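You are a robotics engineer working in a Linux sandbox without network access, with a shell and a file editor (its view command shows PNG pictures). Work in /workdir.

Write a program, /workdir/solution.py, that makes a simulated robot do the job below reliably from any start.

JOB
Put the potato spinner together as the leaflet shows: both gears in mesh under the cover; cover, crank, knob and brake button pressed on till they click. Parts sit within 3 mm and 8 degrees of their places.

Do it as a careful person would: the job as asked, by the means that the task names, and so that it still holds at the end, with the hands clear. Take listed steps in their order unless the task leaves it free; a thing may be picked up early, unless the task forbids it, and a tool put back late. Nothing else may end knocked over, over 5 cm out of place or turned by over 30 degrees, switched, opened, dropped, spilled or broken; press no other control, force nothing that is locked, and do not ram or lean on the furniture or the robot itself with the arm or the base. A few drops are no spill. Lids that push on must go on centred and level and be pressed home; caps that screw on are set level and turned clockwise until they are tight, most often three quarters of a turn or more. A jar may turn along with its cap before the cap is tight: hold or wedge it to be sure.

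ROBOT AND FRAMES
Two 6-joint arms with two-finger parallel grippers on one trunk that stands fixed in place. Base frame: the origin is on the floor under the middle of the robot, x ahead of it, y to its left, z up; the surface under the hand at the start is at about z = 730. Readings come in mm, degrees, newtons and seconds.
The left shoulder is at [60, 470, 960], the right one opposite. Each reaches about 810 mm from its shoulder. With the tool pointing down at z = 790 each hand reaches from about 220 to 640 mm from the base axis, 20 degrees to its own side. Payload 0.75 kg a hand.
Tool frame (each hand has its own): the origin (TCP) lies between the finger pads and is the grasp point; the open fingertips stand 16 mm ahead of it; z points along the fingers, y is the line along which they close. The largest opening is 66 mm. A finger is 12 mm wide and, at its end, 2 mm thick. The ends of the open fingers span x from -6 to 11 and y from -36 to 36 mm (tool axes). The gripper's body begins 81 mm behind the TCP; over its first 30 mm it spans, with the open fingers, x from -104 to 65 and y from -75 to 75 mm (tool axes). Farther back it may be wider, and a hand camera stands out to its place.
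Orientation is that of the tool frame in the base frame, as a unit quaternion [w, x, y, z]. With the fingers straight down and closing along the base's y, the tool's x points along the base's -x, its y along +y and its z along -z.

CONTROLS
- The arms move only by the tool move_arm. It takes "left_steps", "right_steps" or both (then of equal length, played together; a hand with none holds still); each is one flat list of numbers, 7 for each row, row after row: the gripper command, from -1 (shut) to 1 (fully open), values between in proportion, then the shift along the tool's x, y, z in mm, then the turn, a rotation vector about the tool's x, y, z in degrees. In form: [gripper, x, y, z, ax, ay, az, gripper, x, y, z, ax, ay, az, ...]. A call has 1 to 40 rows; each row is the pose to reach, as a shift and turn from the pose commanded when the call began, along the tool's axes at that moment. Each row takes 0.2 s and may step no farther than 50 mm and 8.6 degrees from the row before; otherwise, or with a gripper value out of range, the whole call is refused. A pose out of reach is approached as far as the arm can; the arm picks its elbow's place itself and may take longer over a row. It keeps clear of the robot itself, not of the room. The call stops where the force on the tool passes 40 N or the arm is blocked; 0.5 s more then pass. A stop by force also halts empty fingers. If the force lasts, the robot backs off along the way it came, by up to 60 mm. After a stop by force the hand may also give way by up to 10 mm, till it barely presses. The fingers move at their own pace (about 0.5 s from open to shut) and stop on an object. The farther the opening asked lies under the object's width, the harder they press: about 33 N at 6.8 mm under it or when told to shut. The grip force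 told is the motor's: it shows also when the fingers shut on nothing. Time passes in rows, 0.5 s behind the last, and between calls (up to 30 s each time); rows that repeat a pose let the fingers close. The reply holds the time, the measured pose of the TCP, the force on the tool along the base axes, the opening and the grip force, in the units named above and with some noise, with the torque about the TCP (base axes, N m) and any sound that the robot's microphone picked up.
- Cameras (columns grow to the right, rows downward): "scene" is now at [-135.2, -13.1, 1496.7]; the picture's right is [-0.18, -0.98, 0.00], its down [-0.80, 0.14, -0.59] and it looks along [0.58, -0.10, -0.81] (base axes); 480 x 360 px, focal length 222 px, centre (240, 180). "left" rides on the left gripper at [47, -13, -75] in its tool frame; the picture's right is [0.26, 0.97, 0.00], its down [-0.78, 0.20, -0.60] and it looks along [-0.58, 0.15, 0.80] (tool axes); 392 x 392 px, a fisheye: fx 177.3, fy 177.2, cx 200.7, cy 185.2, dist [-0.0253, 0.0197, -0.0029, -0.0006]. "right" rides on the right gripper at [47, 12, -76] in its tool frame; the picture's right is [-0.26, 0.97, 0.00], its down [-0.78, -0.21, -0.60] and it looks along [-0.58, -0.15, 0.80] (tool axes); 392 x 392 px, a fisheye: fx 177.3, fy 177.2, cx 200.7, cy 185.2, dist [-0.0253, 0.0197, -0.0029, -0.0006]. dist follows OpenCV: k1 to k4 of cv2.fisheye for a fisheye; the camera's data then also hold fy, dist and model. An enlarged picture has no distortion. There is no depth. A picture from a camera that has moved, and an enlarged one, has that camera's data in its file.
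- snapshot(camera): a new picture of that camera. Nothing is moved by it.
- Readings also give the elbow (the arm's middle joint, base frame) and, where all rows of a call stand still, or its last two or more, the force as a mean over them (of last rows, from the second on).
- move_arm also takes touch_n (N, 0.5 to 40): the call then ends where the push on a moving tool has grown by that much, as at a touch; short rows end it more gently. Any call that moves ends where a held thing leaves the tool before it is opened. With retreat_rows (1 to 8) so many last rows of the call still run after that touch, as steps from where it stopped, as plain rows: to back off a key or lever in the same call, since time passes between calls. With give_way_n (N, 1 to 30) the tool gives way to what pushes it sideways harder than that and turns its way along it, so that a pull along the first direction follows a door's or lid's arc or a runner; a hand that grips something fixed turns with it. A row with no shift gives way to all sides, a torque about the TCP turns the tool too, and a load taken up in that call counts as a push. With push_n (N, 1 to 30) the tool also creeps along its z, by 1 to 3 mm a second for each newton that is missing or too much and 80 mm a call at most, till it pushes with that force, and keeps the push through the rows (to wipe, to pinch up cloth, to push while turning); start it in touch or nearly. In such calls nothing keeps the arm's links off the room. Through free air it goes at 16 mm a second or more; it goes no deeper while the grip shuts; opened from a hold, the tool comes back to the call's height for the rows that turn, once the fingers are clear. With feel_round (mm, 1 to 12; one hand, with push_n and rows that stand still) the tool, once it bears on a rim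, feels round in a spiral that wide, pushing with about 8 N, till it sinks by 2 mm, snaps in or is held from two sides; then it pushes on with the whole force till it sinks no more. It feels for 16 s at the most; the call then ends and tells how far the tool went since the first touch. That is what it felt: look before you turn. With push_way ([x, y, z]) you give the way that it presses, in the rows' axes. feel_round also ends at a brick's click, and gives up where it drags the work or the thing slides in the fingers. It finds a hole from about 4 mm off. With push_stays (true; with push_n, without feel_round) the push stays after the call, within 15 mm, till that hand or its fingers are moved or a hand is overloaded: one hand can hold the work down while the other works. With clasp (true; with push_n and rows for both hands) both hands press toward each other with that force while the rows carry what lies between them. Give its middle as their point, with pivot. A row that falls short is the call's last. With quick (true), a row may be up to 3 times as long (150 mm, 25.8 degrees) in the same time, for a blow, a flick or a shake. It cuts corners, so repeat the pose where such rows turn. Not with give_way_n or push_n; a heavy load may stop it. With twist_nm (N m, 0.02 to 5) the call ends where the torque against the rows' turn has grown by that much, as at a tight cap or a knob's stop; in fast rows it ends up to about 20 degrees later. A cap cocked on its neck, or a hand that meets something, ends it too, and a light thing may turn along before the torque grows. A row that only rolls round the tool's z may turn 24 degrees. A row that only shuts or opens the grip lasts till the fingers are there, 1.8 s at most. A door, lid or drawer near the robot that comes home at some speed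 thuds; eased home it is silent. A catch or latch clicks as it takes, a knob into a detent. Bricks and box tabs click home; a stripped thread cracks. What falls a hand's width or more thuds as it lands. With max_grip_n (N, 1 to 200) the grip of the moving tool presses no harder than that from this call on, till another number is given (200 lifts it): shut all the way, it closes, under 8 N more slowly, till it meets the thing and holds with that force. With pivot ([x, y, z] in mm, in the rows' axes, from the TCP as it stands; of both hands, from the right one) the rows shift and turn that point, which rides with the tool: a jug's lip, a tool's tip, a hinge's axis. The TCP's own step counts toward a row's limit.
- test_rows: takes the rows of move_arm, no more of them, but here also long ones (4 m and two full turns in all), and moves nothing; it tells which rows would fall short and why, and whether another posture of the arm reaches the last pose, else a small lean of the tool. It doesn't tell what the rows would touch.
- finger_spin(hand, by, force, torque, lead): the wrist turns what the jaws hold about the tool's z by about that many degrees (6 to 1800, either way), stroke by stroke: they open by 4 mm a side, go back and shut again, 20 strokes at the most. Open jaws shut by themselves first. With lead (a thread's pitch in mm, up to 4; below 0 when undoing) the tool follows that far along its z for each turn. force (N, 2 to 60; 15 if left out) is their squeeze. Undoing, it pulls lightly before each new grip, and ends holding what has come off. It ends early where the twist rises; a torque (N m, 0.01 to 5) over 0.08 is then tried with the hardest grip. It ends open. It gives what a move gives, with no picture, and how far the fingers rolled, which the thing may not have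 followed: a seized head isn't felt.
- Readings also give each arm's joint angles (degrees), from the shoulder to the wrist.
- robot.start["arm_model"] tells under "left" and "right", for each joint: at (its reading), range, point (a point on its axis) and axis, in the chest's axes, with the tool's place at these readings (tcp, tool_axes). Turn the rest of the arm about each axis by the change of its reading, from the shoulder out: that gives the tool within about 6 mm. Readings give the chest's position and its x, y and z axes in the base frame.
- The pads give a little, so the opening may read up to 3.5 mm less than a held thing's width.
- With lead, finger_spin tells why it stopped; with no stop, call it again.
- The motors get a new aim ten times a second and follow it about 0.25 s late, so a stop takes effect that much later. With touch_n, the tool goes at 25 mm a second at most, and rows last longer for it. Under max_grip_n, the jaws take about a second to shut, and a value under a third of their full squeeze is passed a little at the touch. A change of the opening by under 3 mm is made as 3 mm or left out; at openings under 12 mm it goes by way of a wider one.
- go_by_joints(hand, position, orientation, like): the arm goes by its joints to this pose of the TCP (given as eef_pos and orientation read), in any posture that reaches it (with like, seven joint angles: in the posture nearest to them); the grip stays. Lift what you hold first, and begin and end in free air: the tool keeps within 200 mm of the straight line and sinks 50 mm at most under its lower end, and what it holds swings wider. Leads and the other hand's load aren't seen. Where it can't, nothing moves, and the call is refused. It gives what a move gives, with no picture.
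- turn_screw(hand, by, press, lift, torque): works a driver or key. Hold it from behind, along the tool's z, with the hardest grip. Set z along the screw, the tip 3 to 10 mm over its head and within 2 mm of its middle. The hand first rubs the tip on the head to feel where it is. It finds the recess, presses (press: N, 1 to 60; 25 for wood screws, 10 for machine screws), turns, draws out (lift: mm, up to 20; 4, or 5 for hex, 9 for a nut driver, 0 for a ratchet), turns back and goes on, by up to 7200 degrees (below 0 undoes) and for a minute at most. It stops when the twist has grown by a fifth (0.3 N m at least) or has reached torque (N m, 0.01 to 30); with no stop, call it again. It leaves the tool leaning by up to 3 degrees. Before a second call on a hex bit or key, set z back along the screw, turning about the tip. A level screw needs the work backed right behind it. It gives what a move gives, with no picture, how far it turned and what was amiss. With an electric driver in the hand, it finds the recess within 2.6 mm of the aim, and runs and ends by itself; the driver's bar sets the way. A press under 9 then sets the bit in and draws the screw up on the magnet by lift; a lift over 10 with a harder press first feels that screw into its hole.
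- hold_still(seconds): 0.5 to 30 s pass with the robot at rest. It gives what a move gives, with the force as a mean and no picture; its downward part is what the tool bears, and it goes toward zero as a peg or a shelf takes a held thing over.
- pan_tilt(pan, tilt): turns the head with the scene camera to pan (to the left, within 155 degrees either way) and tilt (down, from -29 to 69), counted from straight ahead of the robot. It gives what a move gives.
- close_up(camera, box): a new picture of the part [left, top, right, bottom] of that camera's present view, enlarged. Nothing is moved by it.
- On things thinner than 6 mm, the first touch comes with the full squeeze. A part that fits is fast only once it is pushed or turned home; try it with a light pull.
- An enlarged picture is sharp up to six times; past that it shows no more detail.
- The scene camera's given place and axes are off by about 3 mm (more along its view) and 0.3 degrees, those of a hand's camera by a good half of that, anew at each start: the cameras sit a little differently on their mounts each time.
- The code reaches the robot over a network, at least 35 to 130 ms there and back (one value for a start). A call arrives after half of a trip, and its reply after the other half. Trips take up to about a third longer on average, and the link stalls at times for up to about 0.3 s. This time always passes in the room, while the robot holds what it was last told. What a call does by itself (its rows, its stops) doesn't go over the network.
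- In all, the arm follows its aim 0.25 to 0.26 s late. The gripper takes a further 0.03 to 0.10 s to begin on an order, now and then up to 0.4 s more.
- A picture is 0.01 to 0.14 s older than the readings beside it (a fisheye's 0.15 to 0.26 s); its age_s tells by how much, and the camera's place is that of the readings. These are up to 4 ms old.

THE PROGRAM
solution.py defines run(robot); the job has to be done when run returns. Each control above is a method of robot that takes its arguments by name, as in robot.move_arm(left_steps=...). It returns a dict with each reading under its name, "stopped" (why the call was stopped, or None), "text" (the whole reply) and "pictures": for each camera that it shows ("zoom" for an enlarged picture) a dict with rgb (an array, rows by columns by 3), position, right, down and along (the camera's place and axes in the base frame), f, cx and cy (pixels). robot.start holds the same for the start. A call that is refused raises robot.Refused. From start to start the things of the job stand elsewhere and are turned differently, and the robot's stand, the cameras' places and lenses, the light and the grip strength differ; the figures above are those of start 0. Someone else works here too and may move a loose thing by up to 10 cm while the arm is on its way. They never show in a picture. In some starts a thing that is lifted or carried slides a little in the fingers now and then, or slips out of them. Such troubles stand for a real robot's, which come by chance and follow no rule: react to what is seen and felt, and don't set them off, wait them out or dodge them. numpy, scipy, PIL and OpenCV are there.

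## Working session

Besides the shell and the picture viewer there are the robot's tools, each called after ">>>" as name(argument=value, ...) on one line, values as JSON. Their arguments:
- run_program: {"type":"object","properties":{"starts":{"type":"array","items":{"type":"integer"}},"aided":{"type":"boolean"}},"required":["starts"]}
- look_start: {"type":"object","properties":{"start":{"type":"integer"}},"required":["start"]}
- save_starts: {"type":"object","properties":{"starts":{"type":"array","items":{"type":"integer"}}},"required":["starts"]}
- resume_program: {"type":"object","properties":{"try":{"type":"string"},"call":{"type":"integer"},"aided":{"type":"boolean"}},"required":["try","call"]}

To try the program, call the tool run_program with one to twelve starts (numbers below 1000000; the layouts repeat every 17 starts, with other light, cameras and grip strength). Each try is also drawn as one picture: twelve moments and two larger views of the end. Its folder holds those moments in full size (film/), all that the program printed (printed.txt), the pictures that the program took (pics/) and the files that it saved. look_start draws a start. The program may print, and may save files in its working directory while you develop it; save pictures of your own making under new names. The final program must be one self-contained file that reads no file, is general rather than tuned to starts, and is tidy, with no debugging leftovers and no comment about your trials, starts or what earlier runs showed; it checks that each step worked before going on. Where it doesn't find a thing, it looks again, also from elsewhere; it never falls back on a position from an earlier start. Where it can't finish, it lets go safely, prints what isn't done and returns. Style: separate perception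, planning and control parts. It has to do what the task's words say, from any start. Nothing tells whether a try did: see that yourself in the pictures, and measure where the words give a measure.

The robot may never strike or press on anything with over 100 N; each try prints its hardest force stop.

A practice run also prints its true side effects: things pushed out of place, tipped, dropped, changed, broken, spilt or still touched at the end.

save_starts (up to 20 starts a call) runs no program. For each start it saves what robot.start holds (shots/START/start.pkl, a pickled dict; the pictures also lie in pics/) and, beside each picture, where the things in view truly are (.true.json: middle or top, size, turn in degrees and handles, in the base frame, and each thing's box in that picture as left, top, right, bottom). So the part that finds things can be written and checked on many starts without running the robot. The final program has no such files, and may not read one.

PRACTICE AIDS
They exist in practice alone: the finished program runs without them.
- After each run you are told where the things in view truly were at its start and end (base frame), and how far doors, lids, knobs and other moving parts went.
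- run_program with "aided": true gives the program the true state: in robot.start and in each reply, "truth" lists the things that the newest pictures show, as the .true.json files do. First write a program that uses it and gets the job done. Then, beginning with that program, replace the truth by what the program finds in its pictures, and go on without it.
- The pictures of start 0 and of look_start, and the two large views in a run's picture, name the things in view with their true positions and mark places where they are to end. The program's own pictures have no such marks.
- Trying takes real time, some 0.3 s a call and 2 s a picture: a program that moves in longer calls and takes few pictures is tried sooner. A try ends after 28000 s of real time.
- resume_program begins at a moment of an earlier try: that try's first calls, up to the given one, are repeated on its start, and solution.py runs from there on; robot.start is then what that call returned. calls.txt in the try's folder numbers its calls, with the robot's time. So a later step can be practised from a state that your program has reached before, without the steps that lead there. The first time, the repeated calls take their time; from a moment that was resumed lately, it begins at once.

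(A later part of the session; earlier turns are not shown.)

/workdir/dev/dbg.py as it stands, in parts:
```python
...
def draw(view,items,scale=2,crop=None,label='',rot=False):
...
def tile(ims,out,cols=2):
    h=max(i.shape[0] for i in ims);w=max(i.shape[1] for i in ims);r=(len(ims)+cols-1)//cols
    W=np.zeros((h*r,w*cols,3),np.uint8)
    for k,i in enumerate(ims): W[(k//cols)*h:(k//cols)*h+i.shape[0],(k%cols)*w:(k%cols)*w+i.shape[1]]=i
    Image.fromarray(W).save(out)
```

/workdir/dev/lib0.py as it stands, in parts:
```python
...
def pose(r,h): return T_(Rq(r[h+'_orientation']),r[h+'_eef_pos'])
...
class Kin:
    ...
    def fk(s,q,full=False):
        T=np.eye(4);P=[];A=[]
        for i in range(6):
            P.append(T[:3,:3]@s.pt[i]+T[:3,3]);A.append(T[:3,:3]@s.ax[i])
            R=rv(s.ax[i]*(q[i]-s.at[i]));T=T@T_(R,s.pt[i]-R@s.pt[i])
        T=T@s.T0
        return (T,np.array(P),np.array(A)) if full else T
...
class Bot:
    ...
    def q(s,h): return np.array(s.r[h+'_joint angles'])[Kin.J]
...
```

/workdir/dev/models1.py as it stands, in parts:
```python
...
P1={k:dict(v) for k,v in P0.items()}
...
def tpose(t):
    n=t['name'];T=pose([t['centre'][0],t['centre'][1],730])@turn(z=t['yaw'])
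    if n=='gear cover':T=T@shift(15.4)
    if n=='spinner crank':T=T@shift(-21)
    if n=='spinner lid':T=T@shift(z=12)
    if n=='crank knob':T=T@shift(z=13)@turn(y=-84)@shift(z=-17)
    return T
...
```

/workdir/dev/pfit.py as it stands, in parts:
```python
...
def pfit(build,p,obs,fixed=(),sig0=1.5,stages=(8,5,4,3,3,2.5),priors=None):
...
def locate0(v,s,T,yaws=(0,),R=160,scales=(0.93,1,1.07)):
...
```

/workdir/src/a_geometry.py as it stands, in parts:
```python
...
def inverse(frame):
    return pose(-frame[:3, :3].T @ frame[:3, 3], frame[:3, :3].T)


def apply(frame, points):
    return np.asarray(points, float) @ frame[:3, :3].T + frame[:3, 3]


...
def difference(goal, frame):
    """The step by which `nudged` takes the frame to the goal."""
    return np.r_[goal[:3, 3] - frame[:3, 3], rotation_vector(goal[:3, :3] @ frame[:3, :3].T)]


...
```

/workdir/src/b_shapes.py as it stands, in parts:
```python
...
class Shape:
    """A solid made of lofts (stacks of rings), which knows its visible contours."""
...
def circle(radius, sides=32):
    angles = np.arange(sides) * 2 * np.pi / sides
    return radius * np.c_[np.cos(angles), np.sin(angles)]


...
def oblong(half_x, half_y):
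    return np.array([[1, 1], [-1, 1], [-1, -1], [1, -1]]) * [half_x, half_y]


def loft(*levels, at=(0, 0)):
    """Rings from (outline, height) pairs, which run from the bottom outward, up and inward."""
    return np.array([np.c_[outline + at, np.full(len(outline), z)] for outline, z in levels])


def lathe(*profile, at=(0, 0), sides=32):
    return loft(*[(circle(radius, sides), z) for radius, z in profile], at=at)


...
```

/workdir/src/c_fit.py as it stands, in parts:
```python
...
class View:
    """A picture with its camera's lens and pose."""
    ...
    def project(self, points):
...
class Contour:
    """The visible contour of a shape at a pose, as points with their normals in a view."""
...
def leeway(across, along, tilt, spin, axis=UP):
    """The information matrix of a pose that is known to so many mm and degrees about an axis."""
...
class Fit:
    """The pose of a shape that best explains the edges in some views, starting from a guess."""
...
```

>>> run_program(starts=[0], aided=true)

```text
start 0: the program ran to its end; ended at 91 s after 93 calls; force stops 0; side effects: none; picture: runs/008_start0/film.png
truly, at the start (base frame, mm): spinner bowl middle [490.0, 43.0, 777.0], turned -91.0 degrees; spinner basket middle [523.0, 249.0, 782.0], turned 83.0 degrees; spinner lid middle [472.0, -266.0, 749.0], turned -7.0 degrees; small gear middle [261.0, -9.0, 738.0], turned 25.0 degrees; large gear middle [300.0, 86.0, 747.0], turned -168.0 degrees; gear cover middle [292.0, 229.0, 742.0], turned 146.0 degrees; spinner crank middle [327.0, -10.0, 744.0], turned 74.0 degrees; crank knob middle [297.0, -224.0, 743.0], turned 121.0 degrees; brake button middle [309.0, -133.0, 742.0], turned -158.0 degrees; yellow silk gerbera middle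 [335.0, -512.0, 759.0], turned 106.0 degrees
truly, at the end (base frame, mm): spinner bowl middle [490.0, 43.0, 777.0], turned -91.0 degrees; spinner basket middle [523.0, 249.0, 782.0], turned 83.0 degrees; spinner lid middle [472.0, -266.0, 749.0], turned -7.0 degrees; small gear middle [261.0, -9.0, 738.0], turned 25.0 degrees; large gear middle [300.0, 86.0, 747.0], turned -168.0 degrees; gear cover middle [292.0, 229.0, 742.0], turned 146.0 degrees; spinner crank middle [377.0, 30.0, 744.0], turned 72.0 degrees; crank knob middle [297.0, -224.0, 743.0], turned 121.0 degrees; brake button middle [309.0, -133.0, 742.0], turned -158.0 degrees
```

```bash
cd /workdir/dev; cat ../runs/008_start0/out.txt | cut -c1-150; cat > t5.py <<'E'
from dbg import *
import lib0
L=pickle.load(open('/workdir/runs/008_start0/log.pkl','rb'))
ims=[]
for e in L['log']:
    if e[0]=='zoom' and e[2] in 'ABC':
        v=View(e[3]);T=lib0.pose(e[4],'left');im=np.clip((v.rgb/255.)**.55*255,0,255).astype(np.uint8);im=cv2.resize(im,None,fx=1.6,fy=1.6,interpolation=cv2.INTER_CUBIC)
        ax=0 if e[2]=='A' else 1
        for a in range(-120,121,20):
            for z in range(-220,21,20):
                p=np.zeros(3);p[ax]=a;p[2]=z;q=v.project(apply(T,p))*1.6
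                cv2.circle(im,(int(q[0]),int(q[1])),3 if a==0 or z==0 else 1,(255,0,0) if a>0 else (0,255,0),-1)
        ims.append(im)
tile(ims,'/workdir/pics/a.png',2)
E
python3 t5.py
```

```text
spinner basket [485.47 241.12 937.38] None [ 28.8  49.9  38.2  -0.7 115.8   3.3]
spinner basket [427.85 267.99 893.9 ] None [ 30.   15.2 103.1  -2.7  55.5   4.2]
spinner basket [479.79 257.31 866.  ] None [28.  26.2 91.2 -2.2 56.6  1.9]
spinner basket [365.81 291.84 842.9 ] None [ 32.9   3.8 141.9 -63.9   2.9  68. ]
spinner basket [391.33 285.02 856.12] None [  32.6    3.6  140.1 -100.2    2.5  103.4]
spinner bowl [415.64  78.31 891.53] None [ 32.6   3.  140.  -98.    2.6 101.4]
spinner bowl [343.37 144.07 844.49] None [ 51.4  14.4 120.   -9.   19.7  10.9]
spinner lid [ 426.73 -252.81  922.65] None [ 30.   34.7  69.5   0.6 100.7   7.1]
spinner lid [ 352.24 -238.12  880.37] None [ 41.2  10.2 114.   -7.3  52.1  41.3]
spinner lid [ 421.84 -389.93  869.44] None [  8.6  11.4 114.8   9.2  51.5 -81.8]
spinner lid [ 331.26 -385.58  825.59] None [   3.4    0.2  150.6   67.3   22.3 -113.6]
crank knob [ 282.71 -221.31  801.31] None [ 45.   33.  100.2   4.2  75.9   9. ]
crank knob [ 252.98 -236.7   796.01] None [ 51.6  13.7 130.7  -3.1  35.7  19.1]
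crank knob [ 276.95 -274.28  787.48] None [ 38.4  10.7 139.2  14.9  23.2 -60.4]
spinner crank [297.62 -38.86 800.69] None [62.2 42.6 75.2 -3.3 66.5 -0.4]
spinner crank [343.96 -61.41 788.48] None [ 52.5  40.   85.2   9.   52.1 -77.4]
small gear [242.43 -50.88 791.01] None [ 67.4  34.6  93.2  -2.9  52.4 -15.1]
small gear [248.02 -28.02 793.51] None [ 69.8  51.7  61.8  -6.8  85.9 -11.9]
```

View /workdir/pics/a.png

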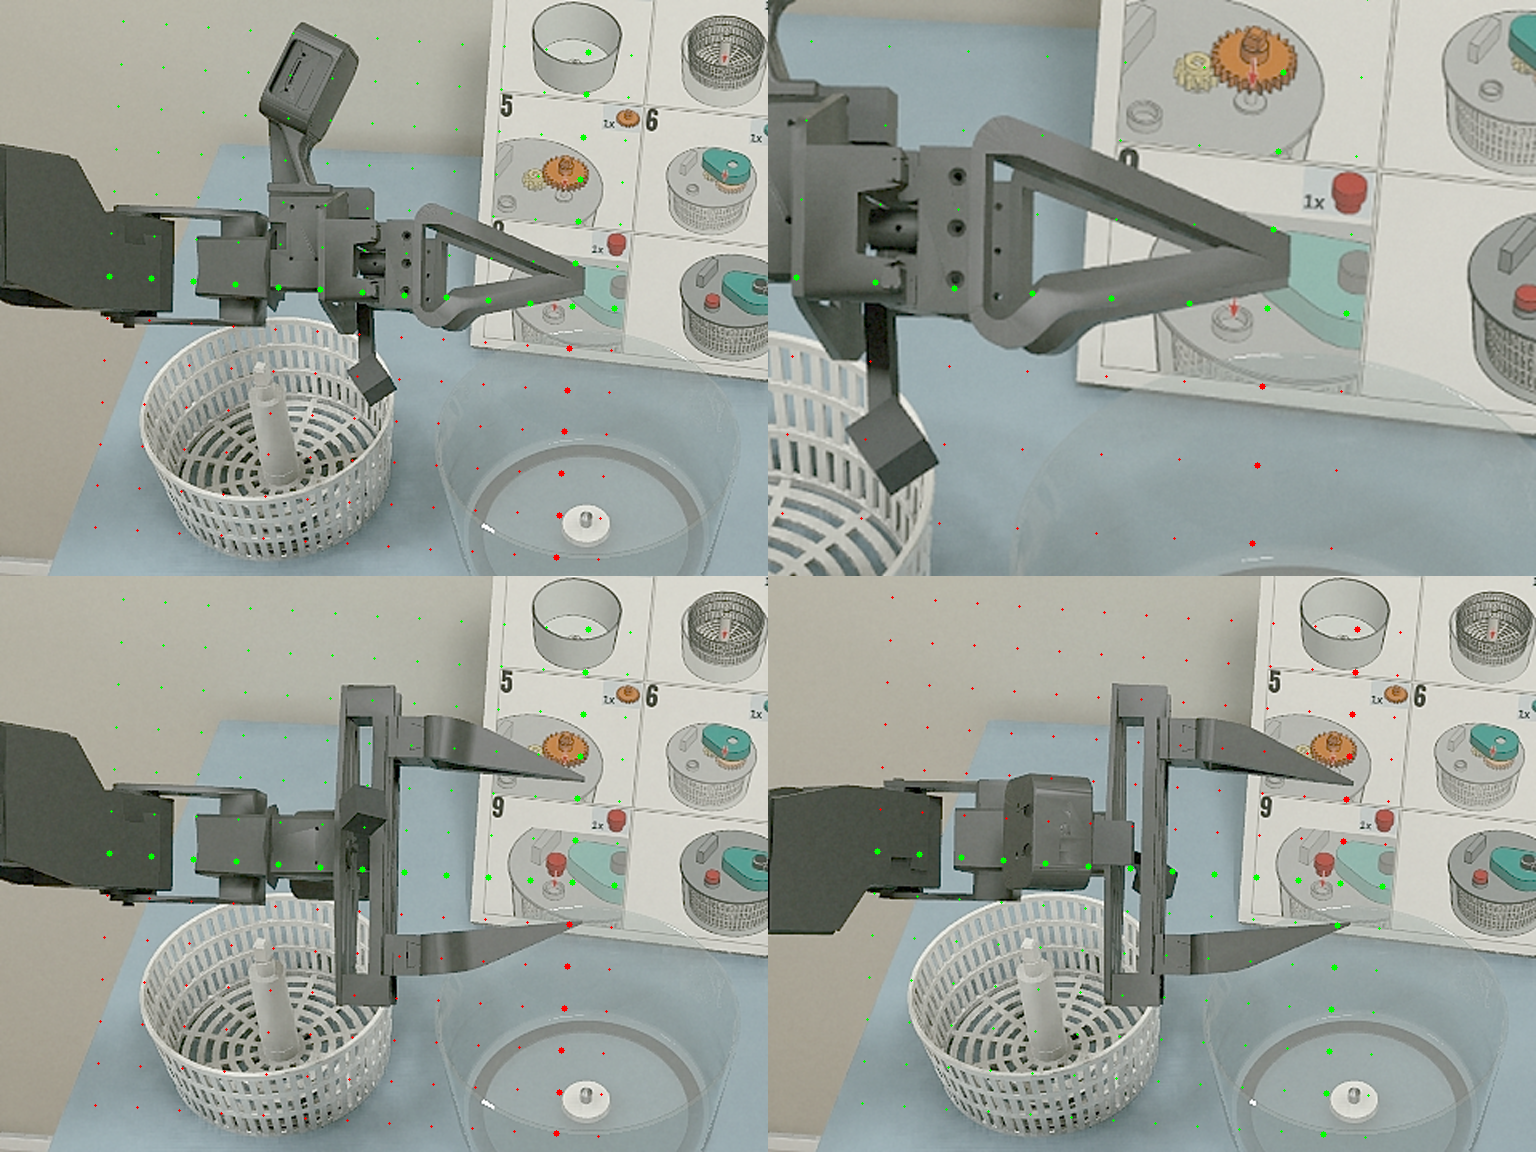

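```bash
cd /workdir/dev; cat > t6.py <<'E'
from dbg import *
import lib0
L=pickle.load(open('/workdir/runs/008_start0/log.pkl','rb'))
ims=[];fing=[]
def finger(gap,sg,m=0):
    return np.array([np.c_[oblong(hx+m,t/2+m)+[cx,sg*(gap/2+t/2)],np.full(4,z)] for hx,t,cx,z in [(0,0,0,-80),(20,22,0,-80),(20,22,0,-58),(28,24,0,-52),(6,2,0,16+m),(0,0,0,16+m)]])
for e in L['log']:
    if e[0] in('zoom','pic') and e[2]=='finger':
        v=View(e[3]);T=lib0.pose(e[4],'left');g=e[4]['left_finger_gap'];print(g)
        v.rgb=np.clip((v.rgb/255.)**.6*255,0,255).astype(np.uint8)
        fing.append(draw(v,[(Shape(finger(g,1),finger(g,-1)),T)],1.3))
    elif e[0]=='zoom' and len(e[2])>2: ims.append(e[3]['rgb'])
tile(fing[::2]+fing[1::2],'/workdir/pics/a.png',3);print(len(ims));tile([ims[i] for i in (0,1,2,3,4,5,8,9,10,12,13,14,15,16,17,18,19,20,23,24)],'/workdir/pics/b.png',5)
E
python3 t6.py
```

```text
65.9
65.9
33.1
33.1
0.0
0.0
24Traceback (most recent call last):
  File "/workdir/dev/t6.py", line 13, in <module>
    tile(fing[::2]+fing[1::2],'/workdir/pics/a.png',3);print(len(ims));tile([ims[i] for i in (0,1,2,3,4,5,8,9,10,12,13,14,15,16,17,18,19,20,23,24)],'/workdir/pics/b.png',5)
                                                                             ~~~^^^
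IndexError: list index out of range
```

View /workdir/pics/a.png

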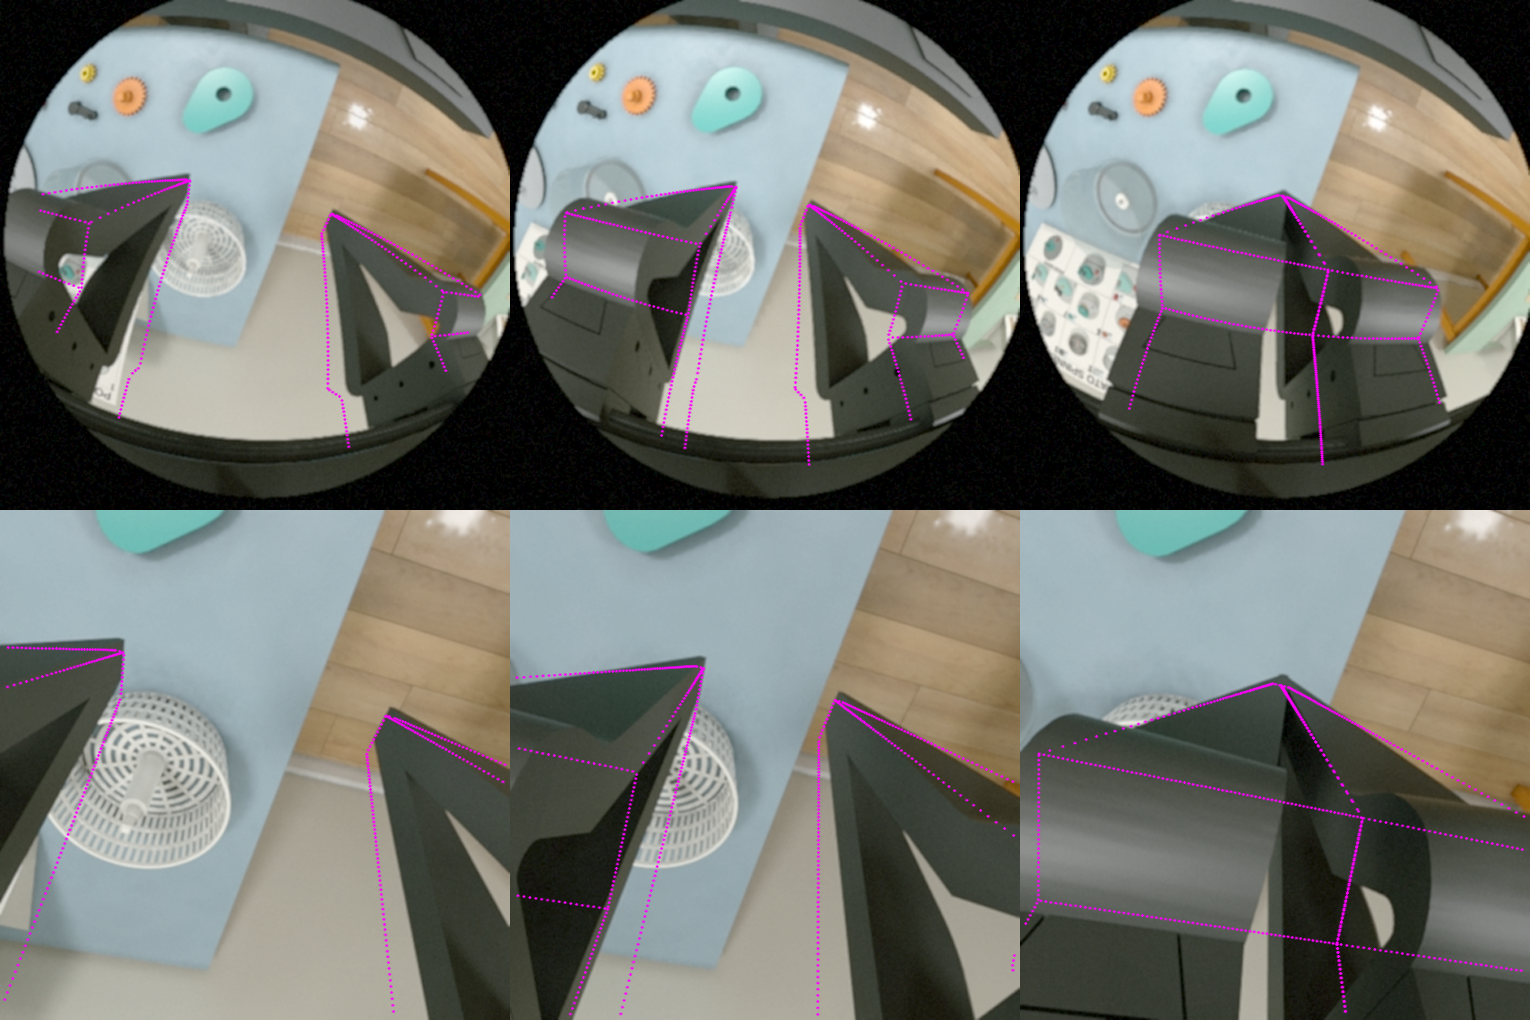

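View /workdir/pics/b.png

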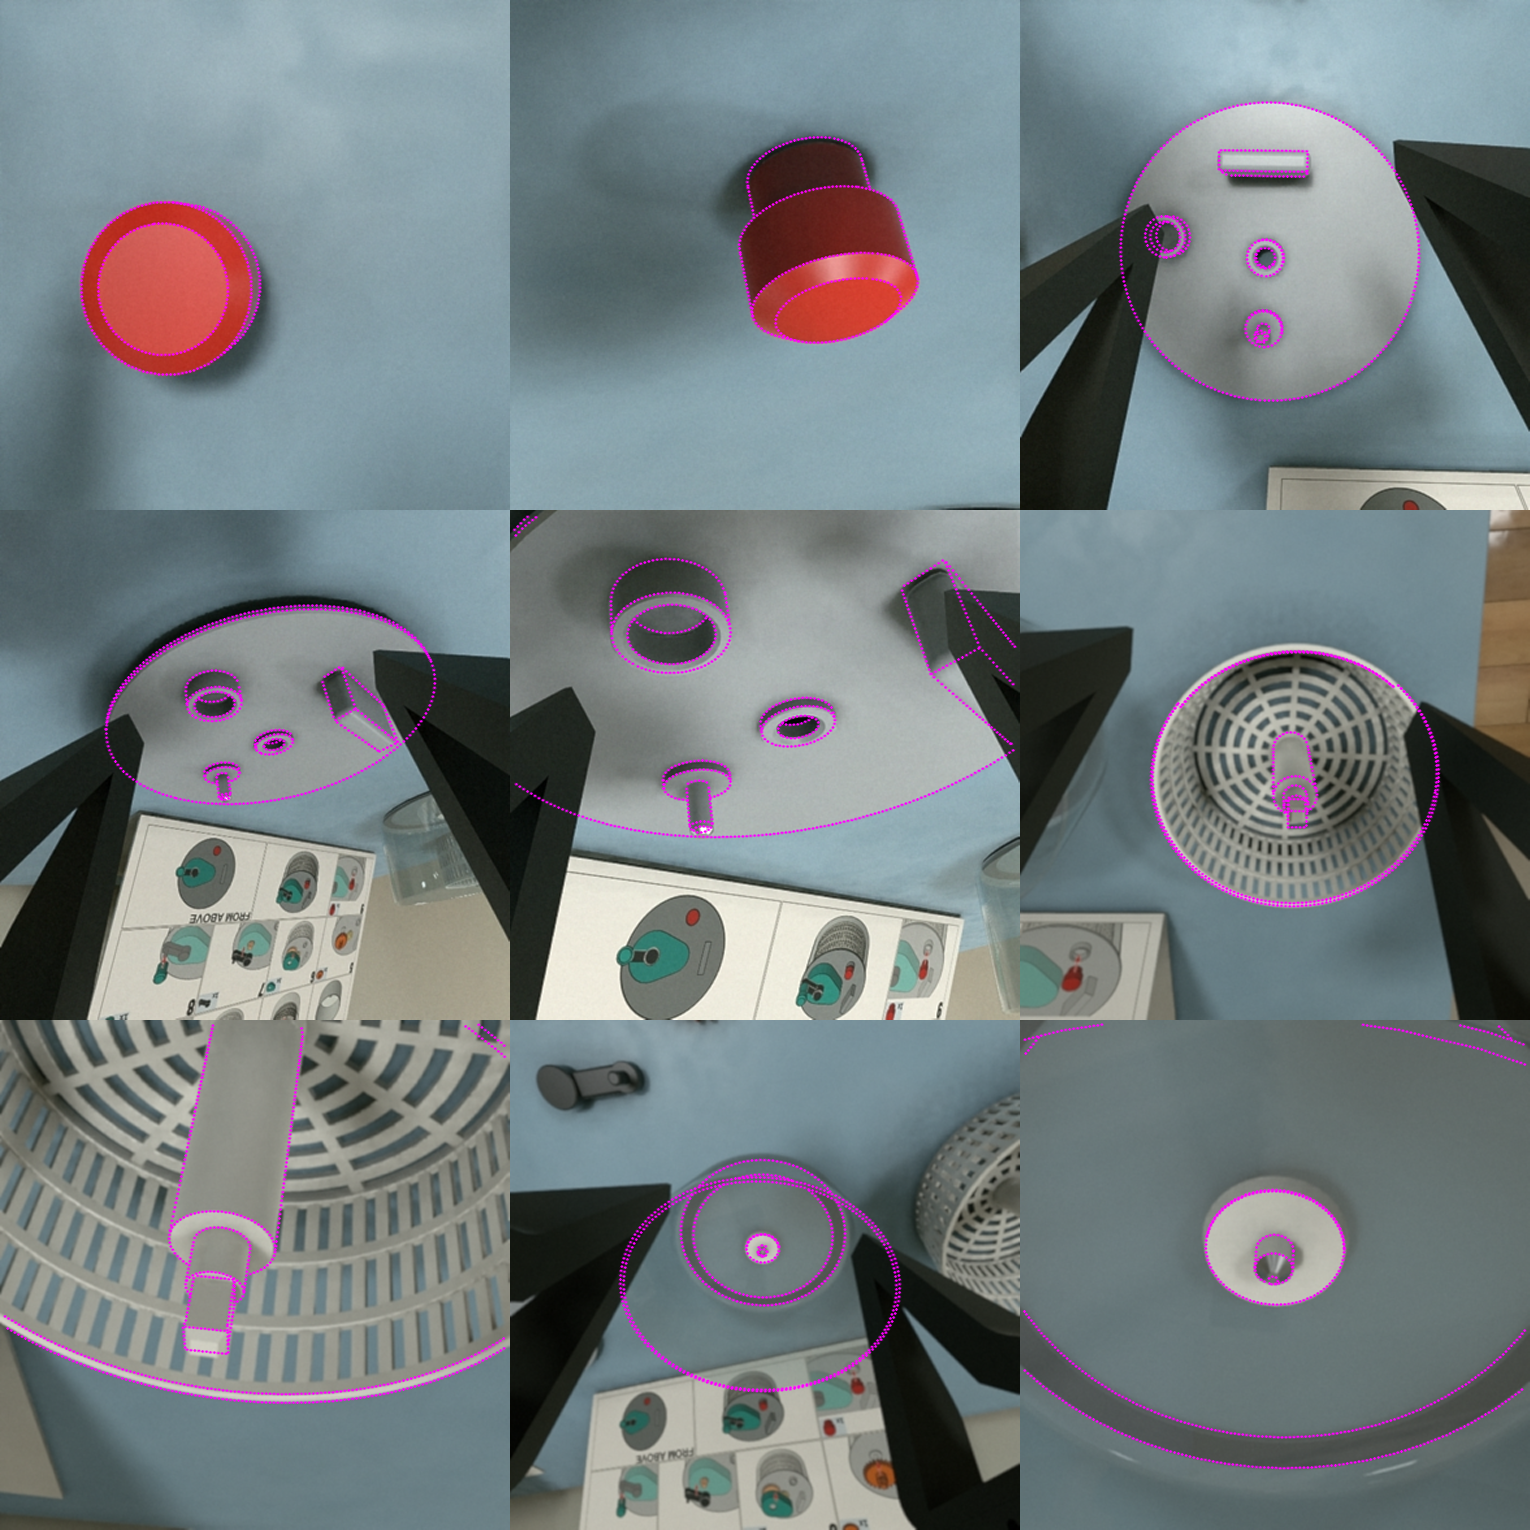

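```bash
cd /workdir/dev; cat > models2.py <<'E'
from models1 import *
import models0
P2={k:dict(v) for k,v in P1.items()}
P2['crank knob']=dict(r=11,z1=18,R=13.5,z2=24,R2=13.3,z3=30,r3=9.5,top=34,hole=4.2,hole2=5.5,hz=1.3,c=.6)
P2['spinner basket']=dict(R=80,z=75,t=3,ri=77.5,cr=12,cz=78,nr=6.2,nz=90,sq=4.1,sz=102,sq2=3,top=104)
P2['spinner bowl']=dict(R=92,z=94,f0=65,f1=76.4,fz=2,br=15,b0=4,b1=8.5,pr=4,pz=15.4,pr2=1,top=19.5)
P2['spinner lid'].update(t=2.5,hc=1.2)
P2['spinner crank'].update(c=.6)
P2['finger']=dict(tx=6,tc=0.5,tt=1.5,tz=17,rx=28,rc=0,ri=4,rt=22,rz=-48)
def rounded(hx,hy,c): return np.array([[hx,hy-c],[hx-c,hy],[c-hx,hy],[-hx,hy-c],[-hx,c-hy],[c-hx,-hy],[hx-c,-hy],[hx,c-hy]])
def build(n,p):
    g=type('P',(),p)
    if n=='crank knob':
        return Shape(lathe((g.hole,12),(g.hole,g.hz),(g.hole2,0),(g.r-g.c,0),(g.r,g.c),(g.r,g.z1),(g.R,g.z2),(g.R2,g.z3),(g.r3,g.top),(0,g.top)))
    if n=='spinner basket':
        return Shape(lathe((g.R,g.z-g.t),(g.R,g.z),(g.ri,g.z),(g.ri,g.z-g.t),sides=64),lathe((g.cr,12),(g.cr,g.cz),(g.nr,g.cz),(g.nr,g.nz),(0,g.nz)),
            loft((oblong(g.sq,g.sq),g.nz),(oblong(g.sq,g.sq),g.sz),(oblong(g.sq2,g.sq2),g.top),(oblong(0,0),g.top)))
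    if n=='spinner bowl':
        return Shape(lathe((g.f1,g.fz),(g.f0,g.fz),sides=64),lathe((g.br,g.b0),(g.br,g.b1),(g.pr,g.b1),(g.pr,g.pz),(g.pr2,g.top),(0,g.top)),lathe((g.R,g.z),(g.R-2,g.z),sides=64))
    return models0.build(n,p)
def finger(gap,sg,p,m=0):
    g=type('P',(),p)
    return np.array([np.c_[oblong(hx+m,t/2+m)+[cx,sg*(gap/2+i+t/2)],np.full(4,z)] for hx,t,cx,i,z in [(g.rx,g.rt,g.rc,g.ri,g.rz),(g.tx,g.tt,g.tc,0,g.tz+m),(-m,-2*m,g.tc,0,g.tz+m)]])
E
cat > t7.py <<'E'
from pfit import *
from models2 import *
import lib0
L=pickle.load(open('/workdir/runs/008_start0/log.pkl','rb'))
tr={t['name']:t for t in L['start']['truth']}
off={'left':np.array([-1.16,.17,-.48,2.07,1.43,-.09]),'right':np.array([-1.1,-.3,0,2.9,.3,1.6])}
O={n:[] for n in P2}
for src in (L,pickle.load(open('/workdir/runs/005_start0/log.pkl','rb'))):
  for e in src['log']:
    if e[0]!='zoom' or e[2] not in P2 or e[2]=='finger':continue
    n=e[2];h=e[1];k=lib0.Kin(L['start'],h);q=np.array(e[4][h+'_joint angles'])[k.J];v=View(e[3])
    K=k.fk(q+off[h])@inverse(k.fk(q));v.frame=K@v.frame;tool=K@lib0.pose(e[4],h)
    v.blockers=[(Shape(finger(66,1,P2['finger'],1.5),finger(66,-1,P2['finger'],1.5)),tool)]
    s=build(n,P2[n]);T=tpose(tr[n])
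    if len(Contour(v,s,T).points)<60:continue
    T=locate0(v,s,T,R=30,scales=(.97,1,1.03));f=Fit([v],s,T,leeway(5,5,1,2),reach=8)
    if f.score>.4:O[n].append((v,f.frame))
    else:print('drop',n,f.score)
fixed={'large gear':['r2','ph'],'small gear':['r2','ph'],'gear cover':['R'],'spinner crank':['R','a0','c'],'crank knob':['top'],'brake button':['R'],'spinner lid':['R','sk','hc'],'spinner basket':['R','top'],'spinner bowl':['R','z']}
ims=[];PP={}
for n in fixed:
    if n in('gear cover','large gear','brake button'):continue
    obs=O[n];print(n,len(obs));p,Ts=pfit(lambda p:build(n,p),P2[n],obs,fixed[n],stages=(5,5,4,3,3,2.5),sig0=.7,priors=[leeway(3,3,1,3)]*len(obs));PP[n]=p
    print('   z',np.array([T[2,3] for T in Ts]))
    for i,((v,_),T) in enumerate(zip(obs,Ts)):
        if (n,i) in [('spinner basket',1),('spinner basket',3),('spinner basket',4),('spinner basket',5),('spinner bowl',0),('spinner bowl',1),('spinner lid',2),('spinner lid',4),('spinner lid',5),('crank knob',1),('spinner crank',0),('small gear',0)]: ims.append(draw(v,[(build(n,p),T)],1))
tile(ims,'/workdir/pics/a.png',4)
obs=[];gaps=[]
for e in L['log']:
    if e[0]=='zoom' and e[2]=='finger' and e[4]['left_finger_gap']>60:
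        v=View(e[3]);obs.append((v,lib0.pose(e[4],'left')))
p,Ts=pfit(lambda p:Shape(finger(65.9,1,p),finger(65.9,-1,p)),P2['finger'],obs,['rz','tx'],stages=(12,8,5,4,3),sig0=2,priors=[leeway(1,1,.1,.1)]);print(difference(Ts[0],obs[0][1]))
E
python3 t7.py
```

```text
drop spinner basket 0.3247137639888086
drop spinner crank 0.2607851603359986
drop spinner crank 0.10131679381875712
small gear 3
score 0.79 rms 0.36 r0=12.05(0.02) w0=1.81(0.02) w1=1.59(0.01) w2=0.60(0.01) h=9.67(0.05) hr=9.93(0.01) top=16.18(0.06) sq=4.29(0.01)
   z [731.7  732.63 728.52]
spinner crank 1
score 0.78 rms 0.36 h=15.07(0.15) w=7.63(0.08) a1=11.19(0.11) r=8.86(0.10) d=46.17(0.24) pr=3.77(0.07) pz=26.81(0.24) pr2=2.67(0.17) top=28.12(0.22)
   z [728.66]
crank knob 6
score 0.71 rms 0.45 r=10.96(0.01) z1=17.49(0.10) R=13.60(0.02) z2=24.04(0.03) R2=13.43(0.03) z3=30.02(0.02) r3=9.86(0.04) hole=4.51(0.03) hole2=5.59(0.03) hz=1.05(0.05) c=0.04(0.02)
   z [742.48 742.22 741.39 742.11 742.12 741.94]
spinner lid 10
score 0.74 rms 0.47 t=2.11(0.04) cr=11.52(0.04) ch=2.95(0.05) hole=6.54(0.05) d=45.74(0.07) br=11.70(0.04) bh=3.43(0.07) pr=3.88(0.04) pz=22.13(0.08) sx=-11.92(0.07) sy=-61.68(0.05) sr=12.70(0.03) si=9.42(0.03) sh=9.55(0.05) hx=-55.33(0.05) hw=4.69(0.02) hl=24.41(0.06) hh=24.97(0.07)
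   z [742.8  743.92 742.81 742.65 743.44 743.97 744.13 742.85 743.96 743.64]
spinner basket 7
score 0.72 rms 0.51 z=72.64(0.14) t=2.56(0.04) ri=79.99(0.04) cr=11.72(0.03) cz=77.31(0.10) nr=6.19(0.03) nz=89.95(0.09) sq=4.28(0.02) sz=101.97(0.08) sq2=2.89(0.03)
   z [723.04 717.5  727.28 725.31 732.47 728.62 726.93]
spinner bowl 5
score 0.61 rms 0.57 f0=64.36(0.10) f1=76.00(0.11) fz=1.55(0.18) br=15.34(0.04) b0=3.08(0.18) b1=9.00(0.15) pr=3.97(0.05) pz=15.95(0.18) pr2=1.27(0.12) top=19.19(0.20)
   z [737.18 731.77 732.22 731.52 729.5 ]
score 0.59 rms 0.66 tc=2.84(0.83) tt=-0.03(0.12) tz=16.55(0.35) rx=22.48(0.30) rc=0.81(0.95) ri=3.59(0.48) rt=21.81(0.94)
[-0.78  0.05  0.84 -0.1  -0.    0.14]
```

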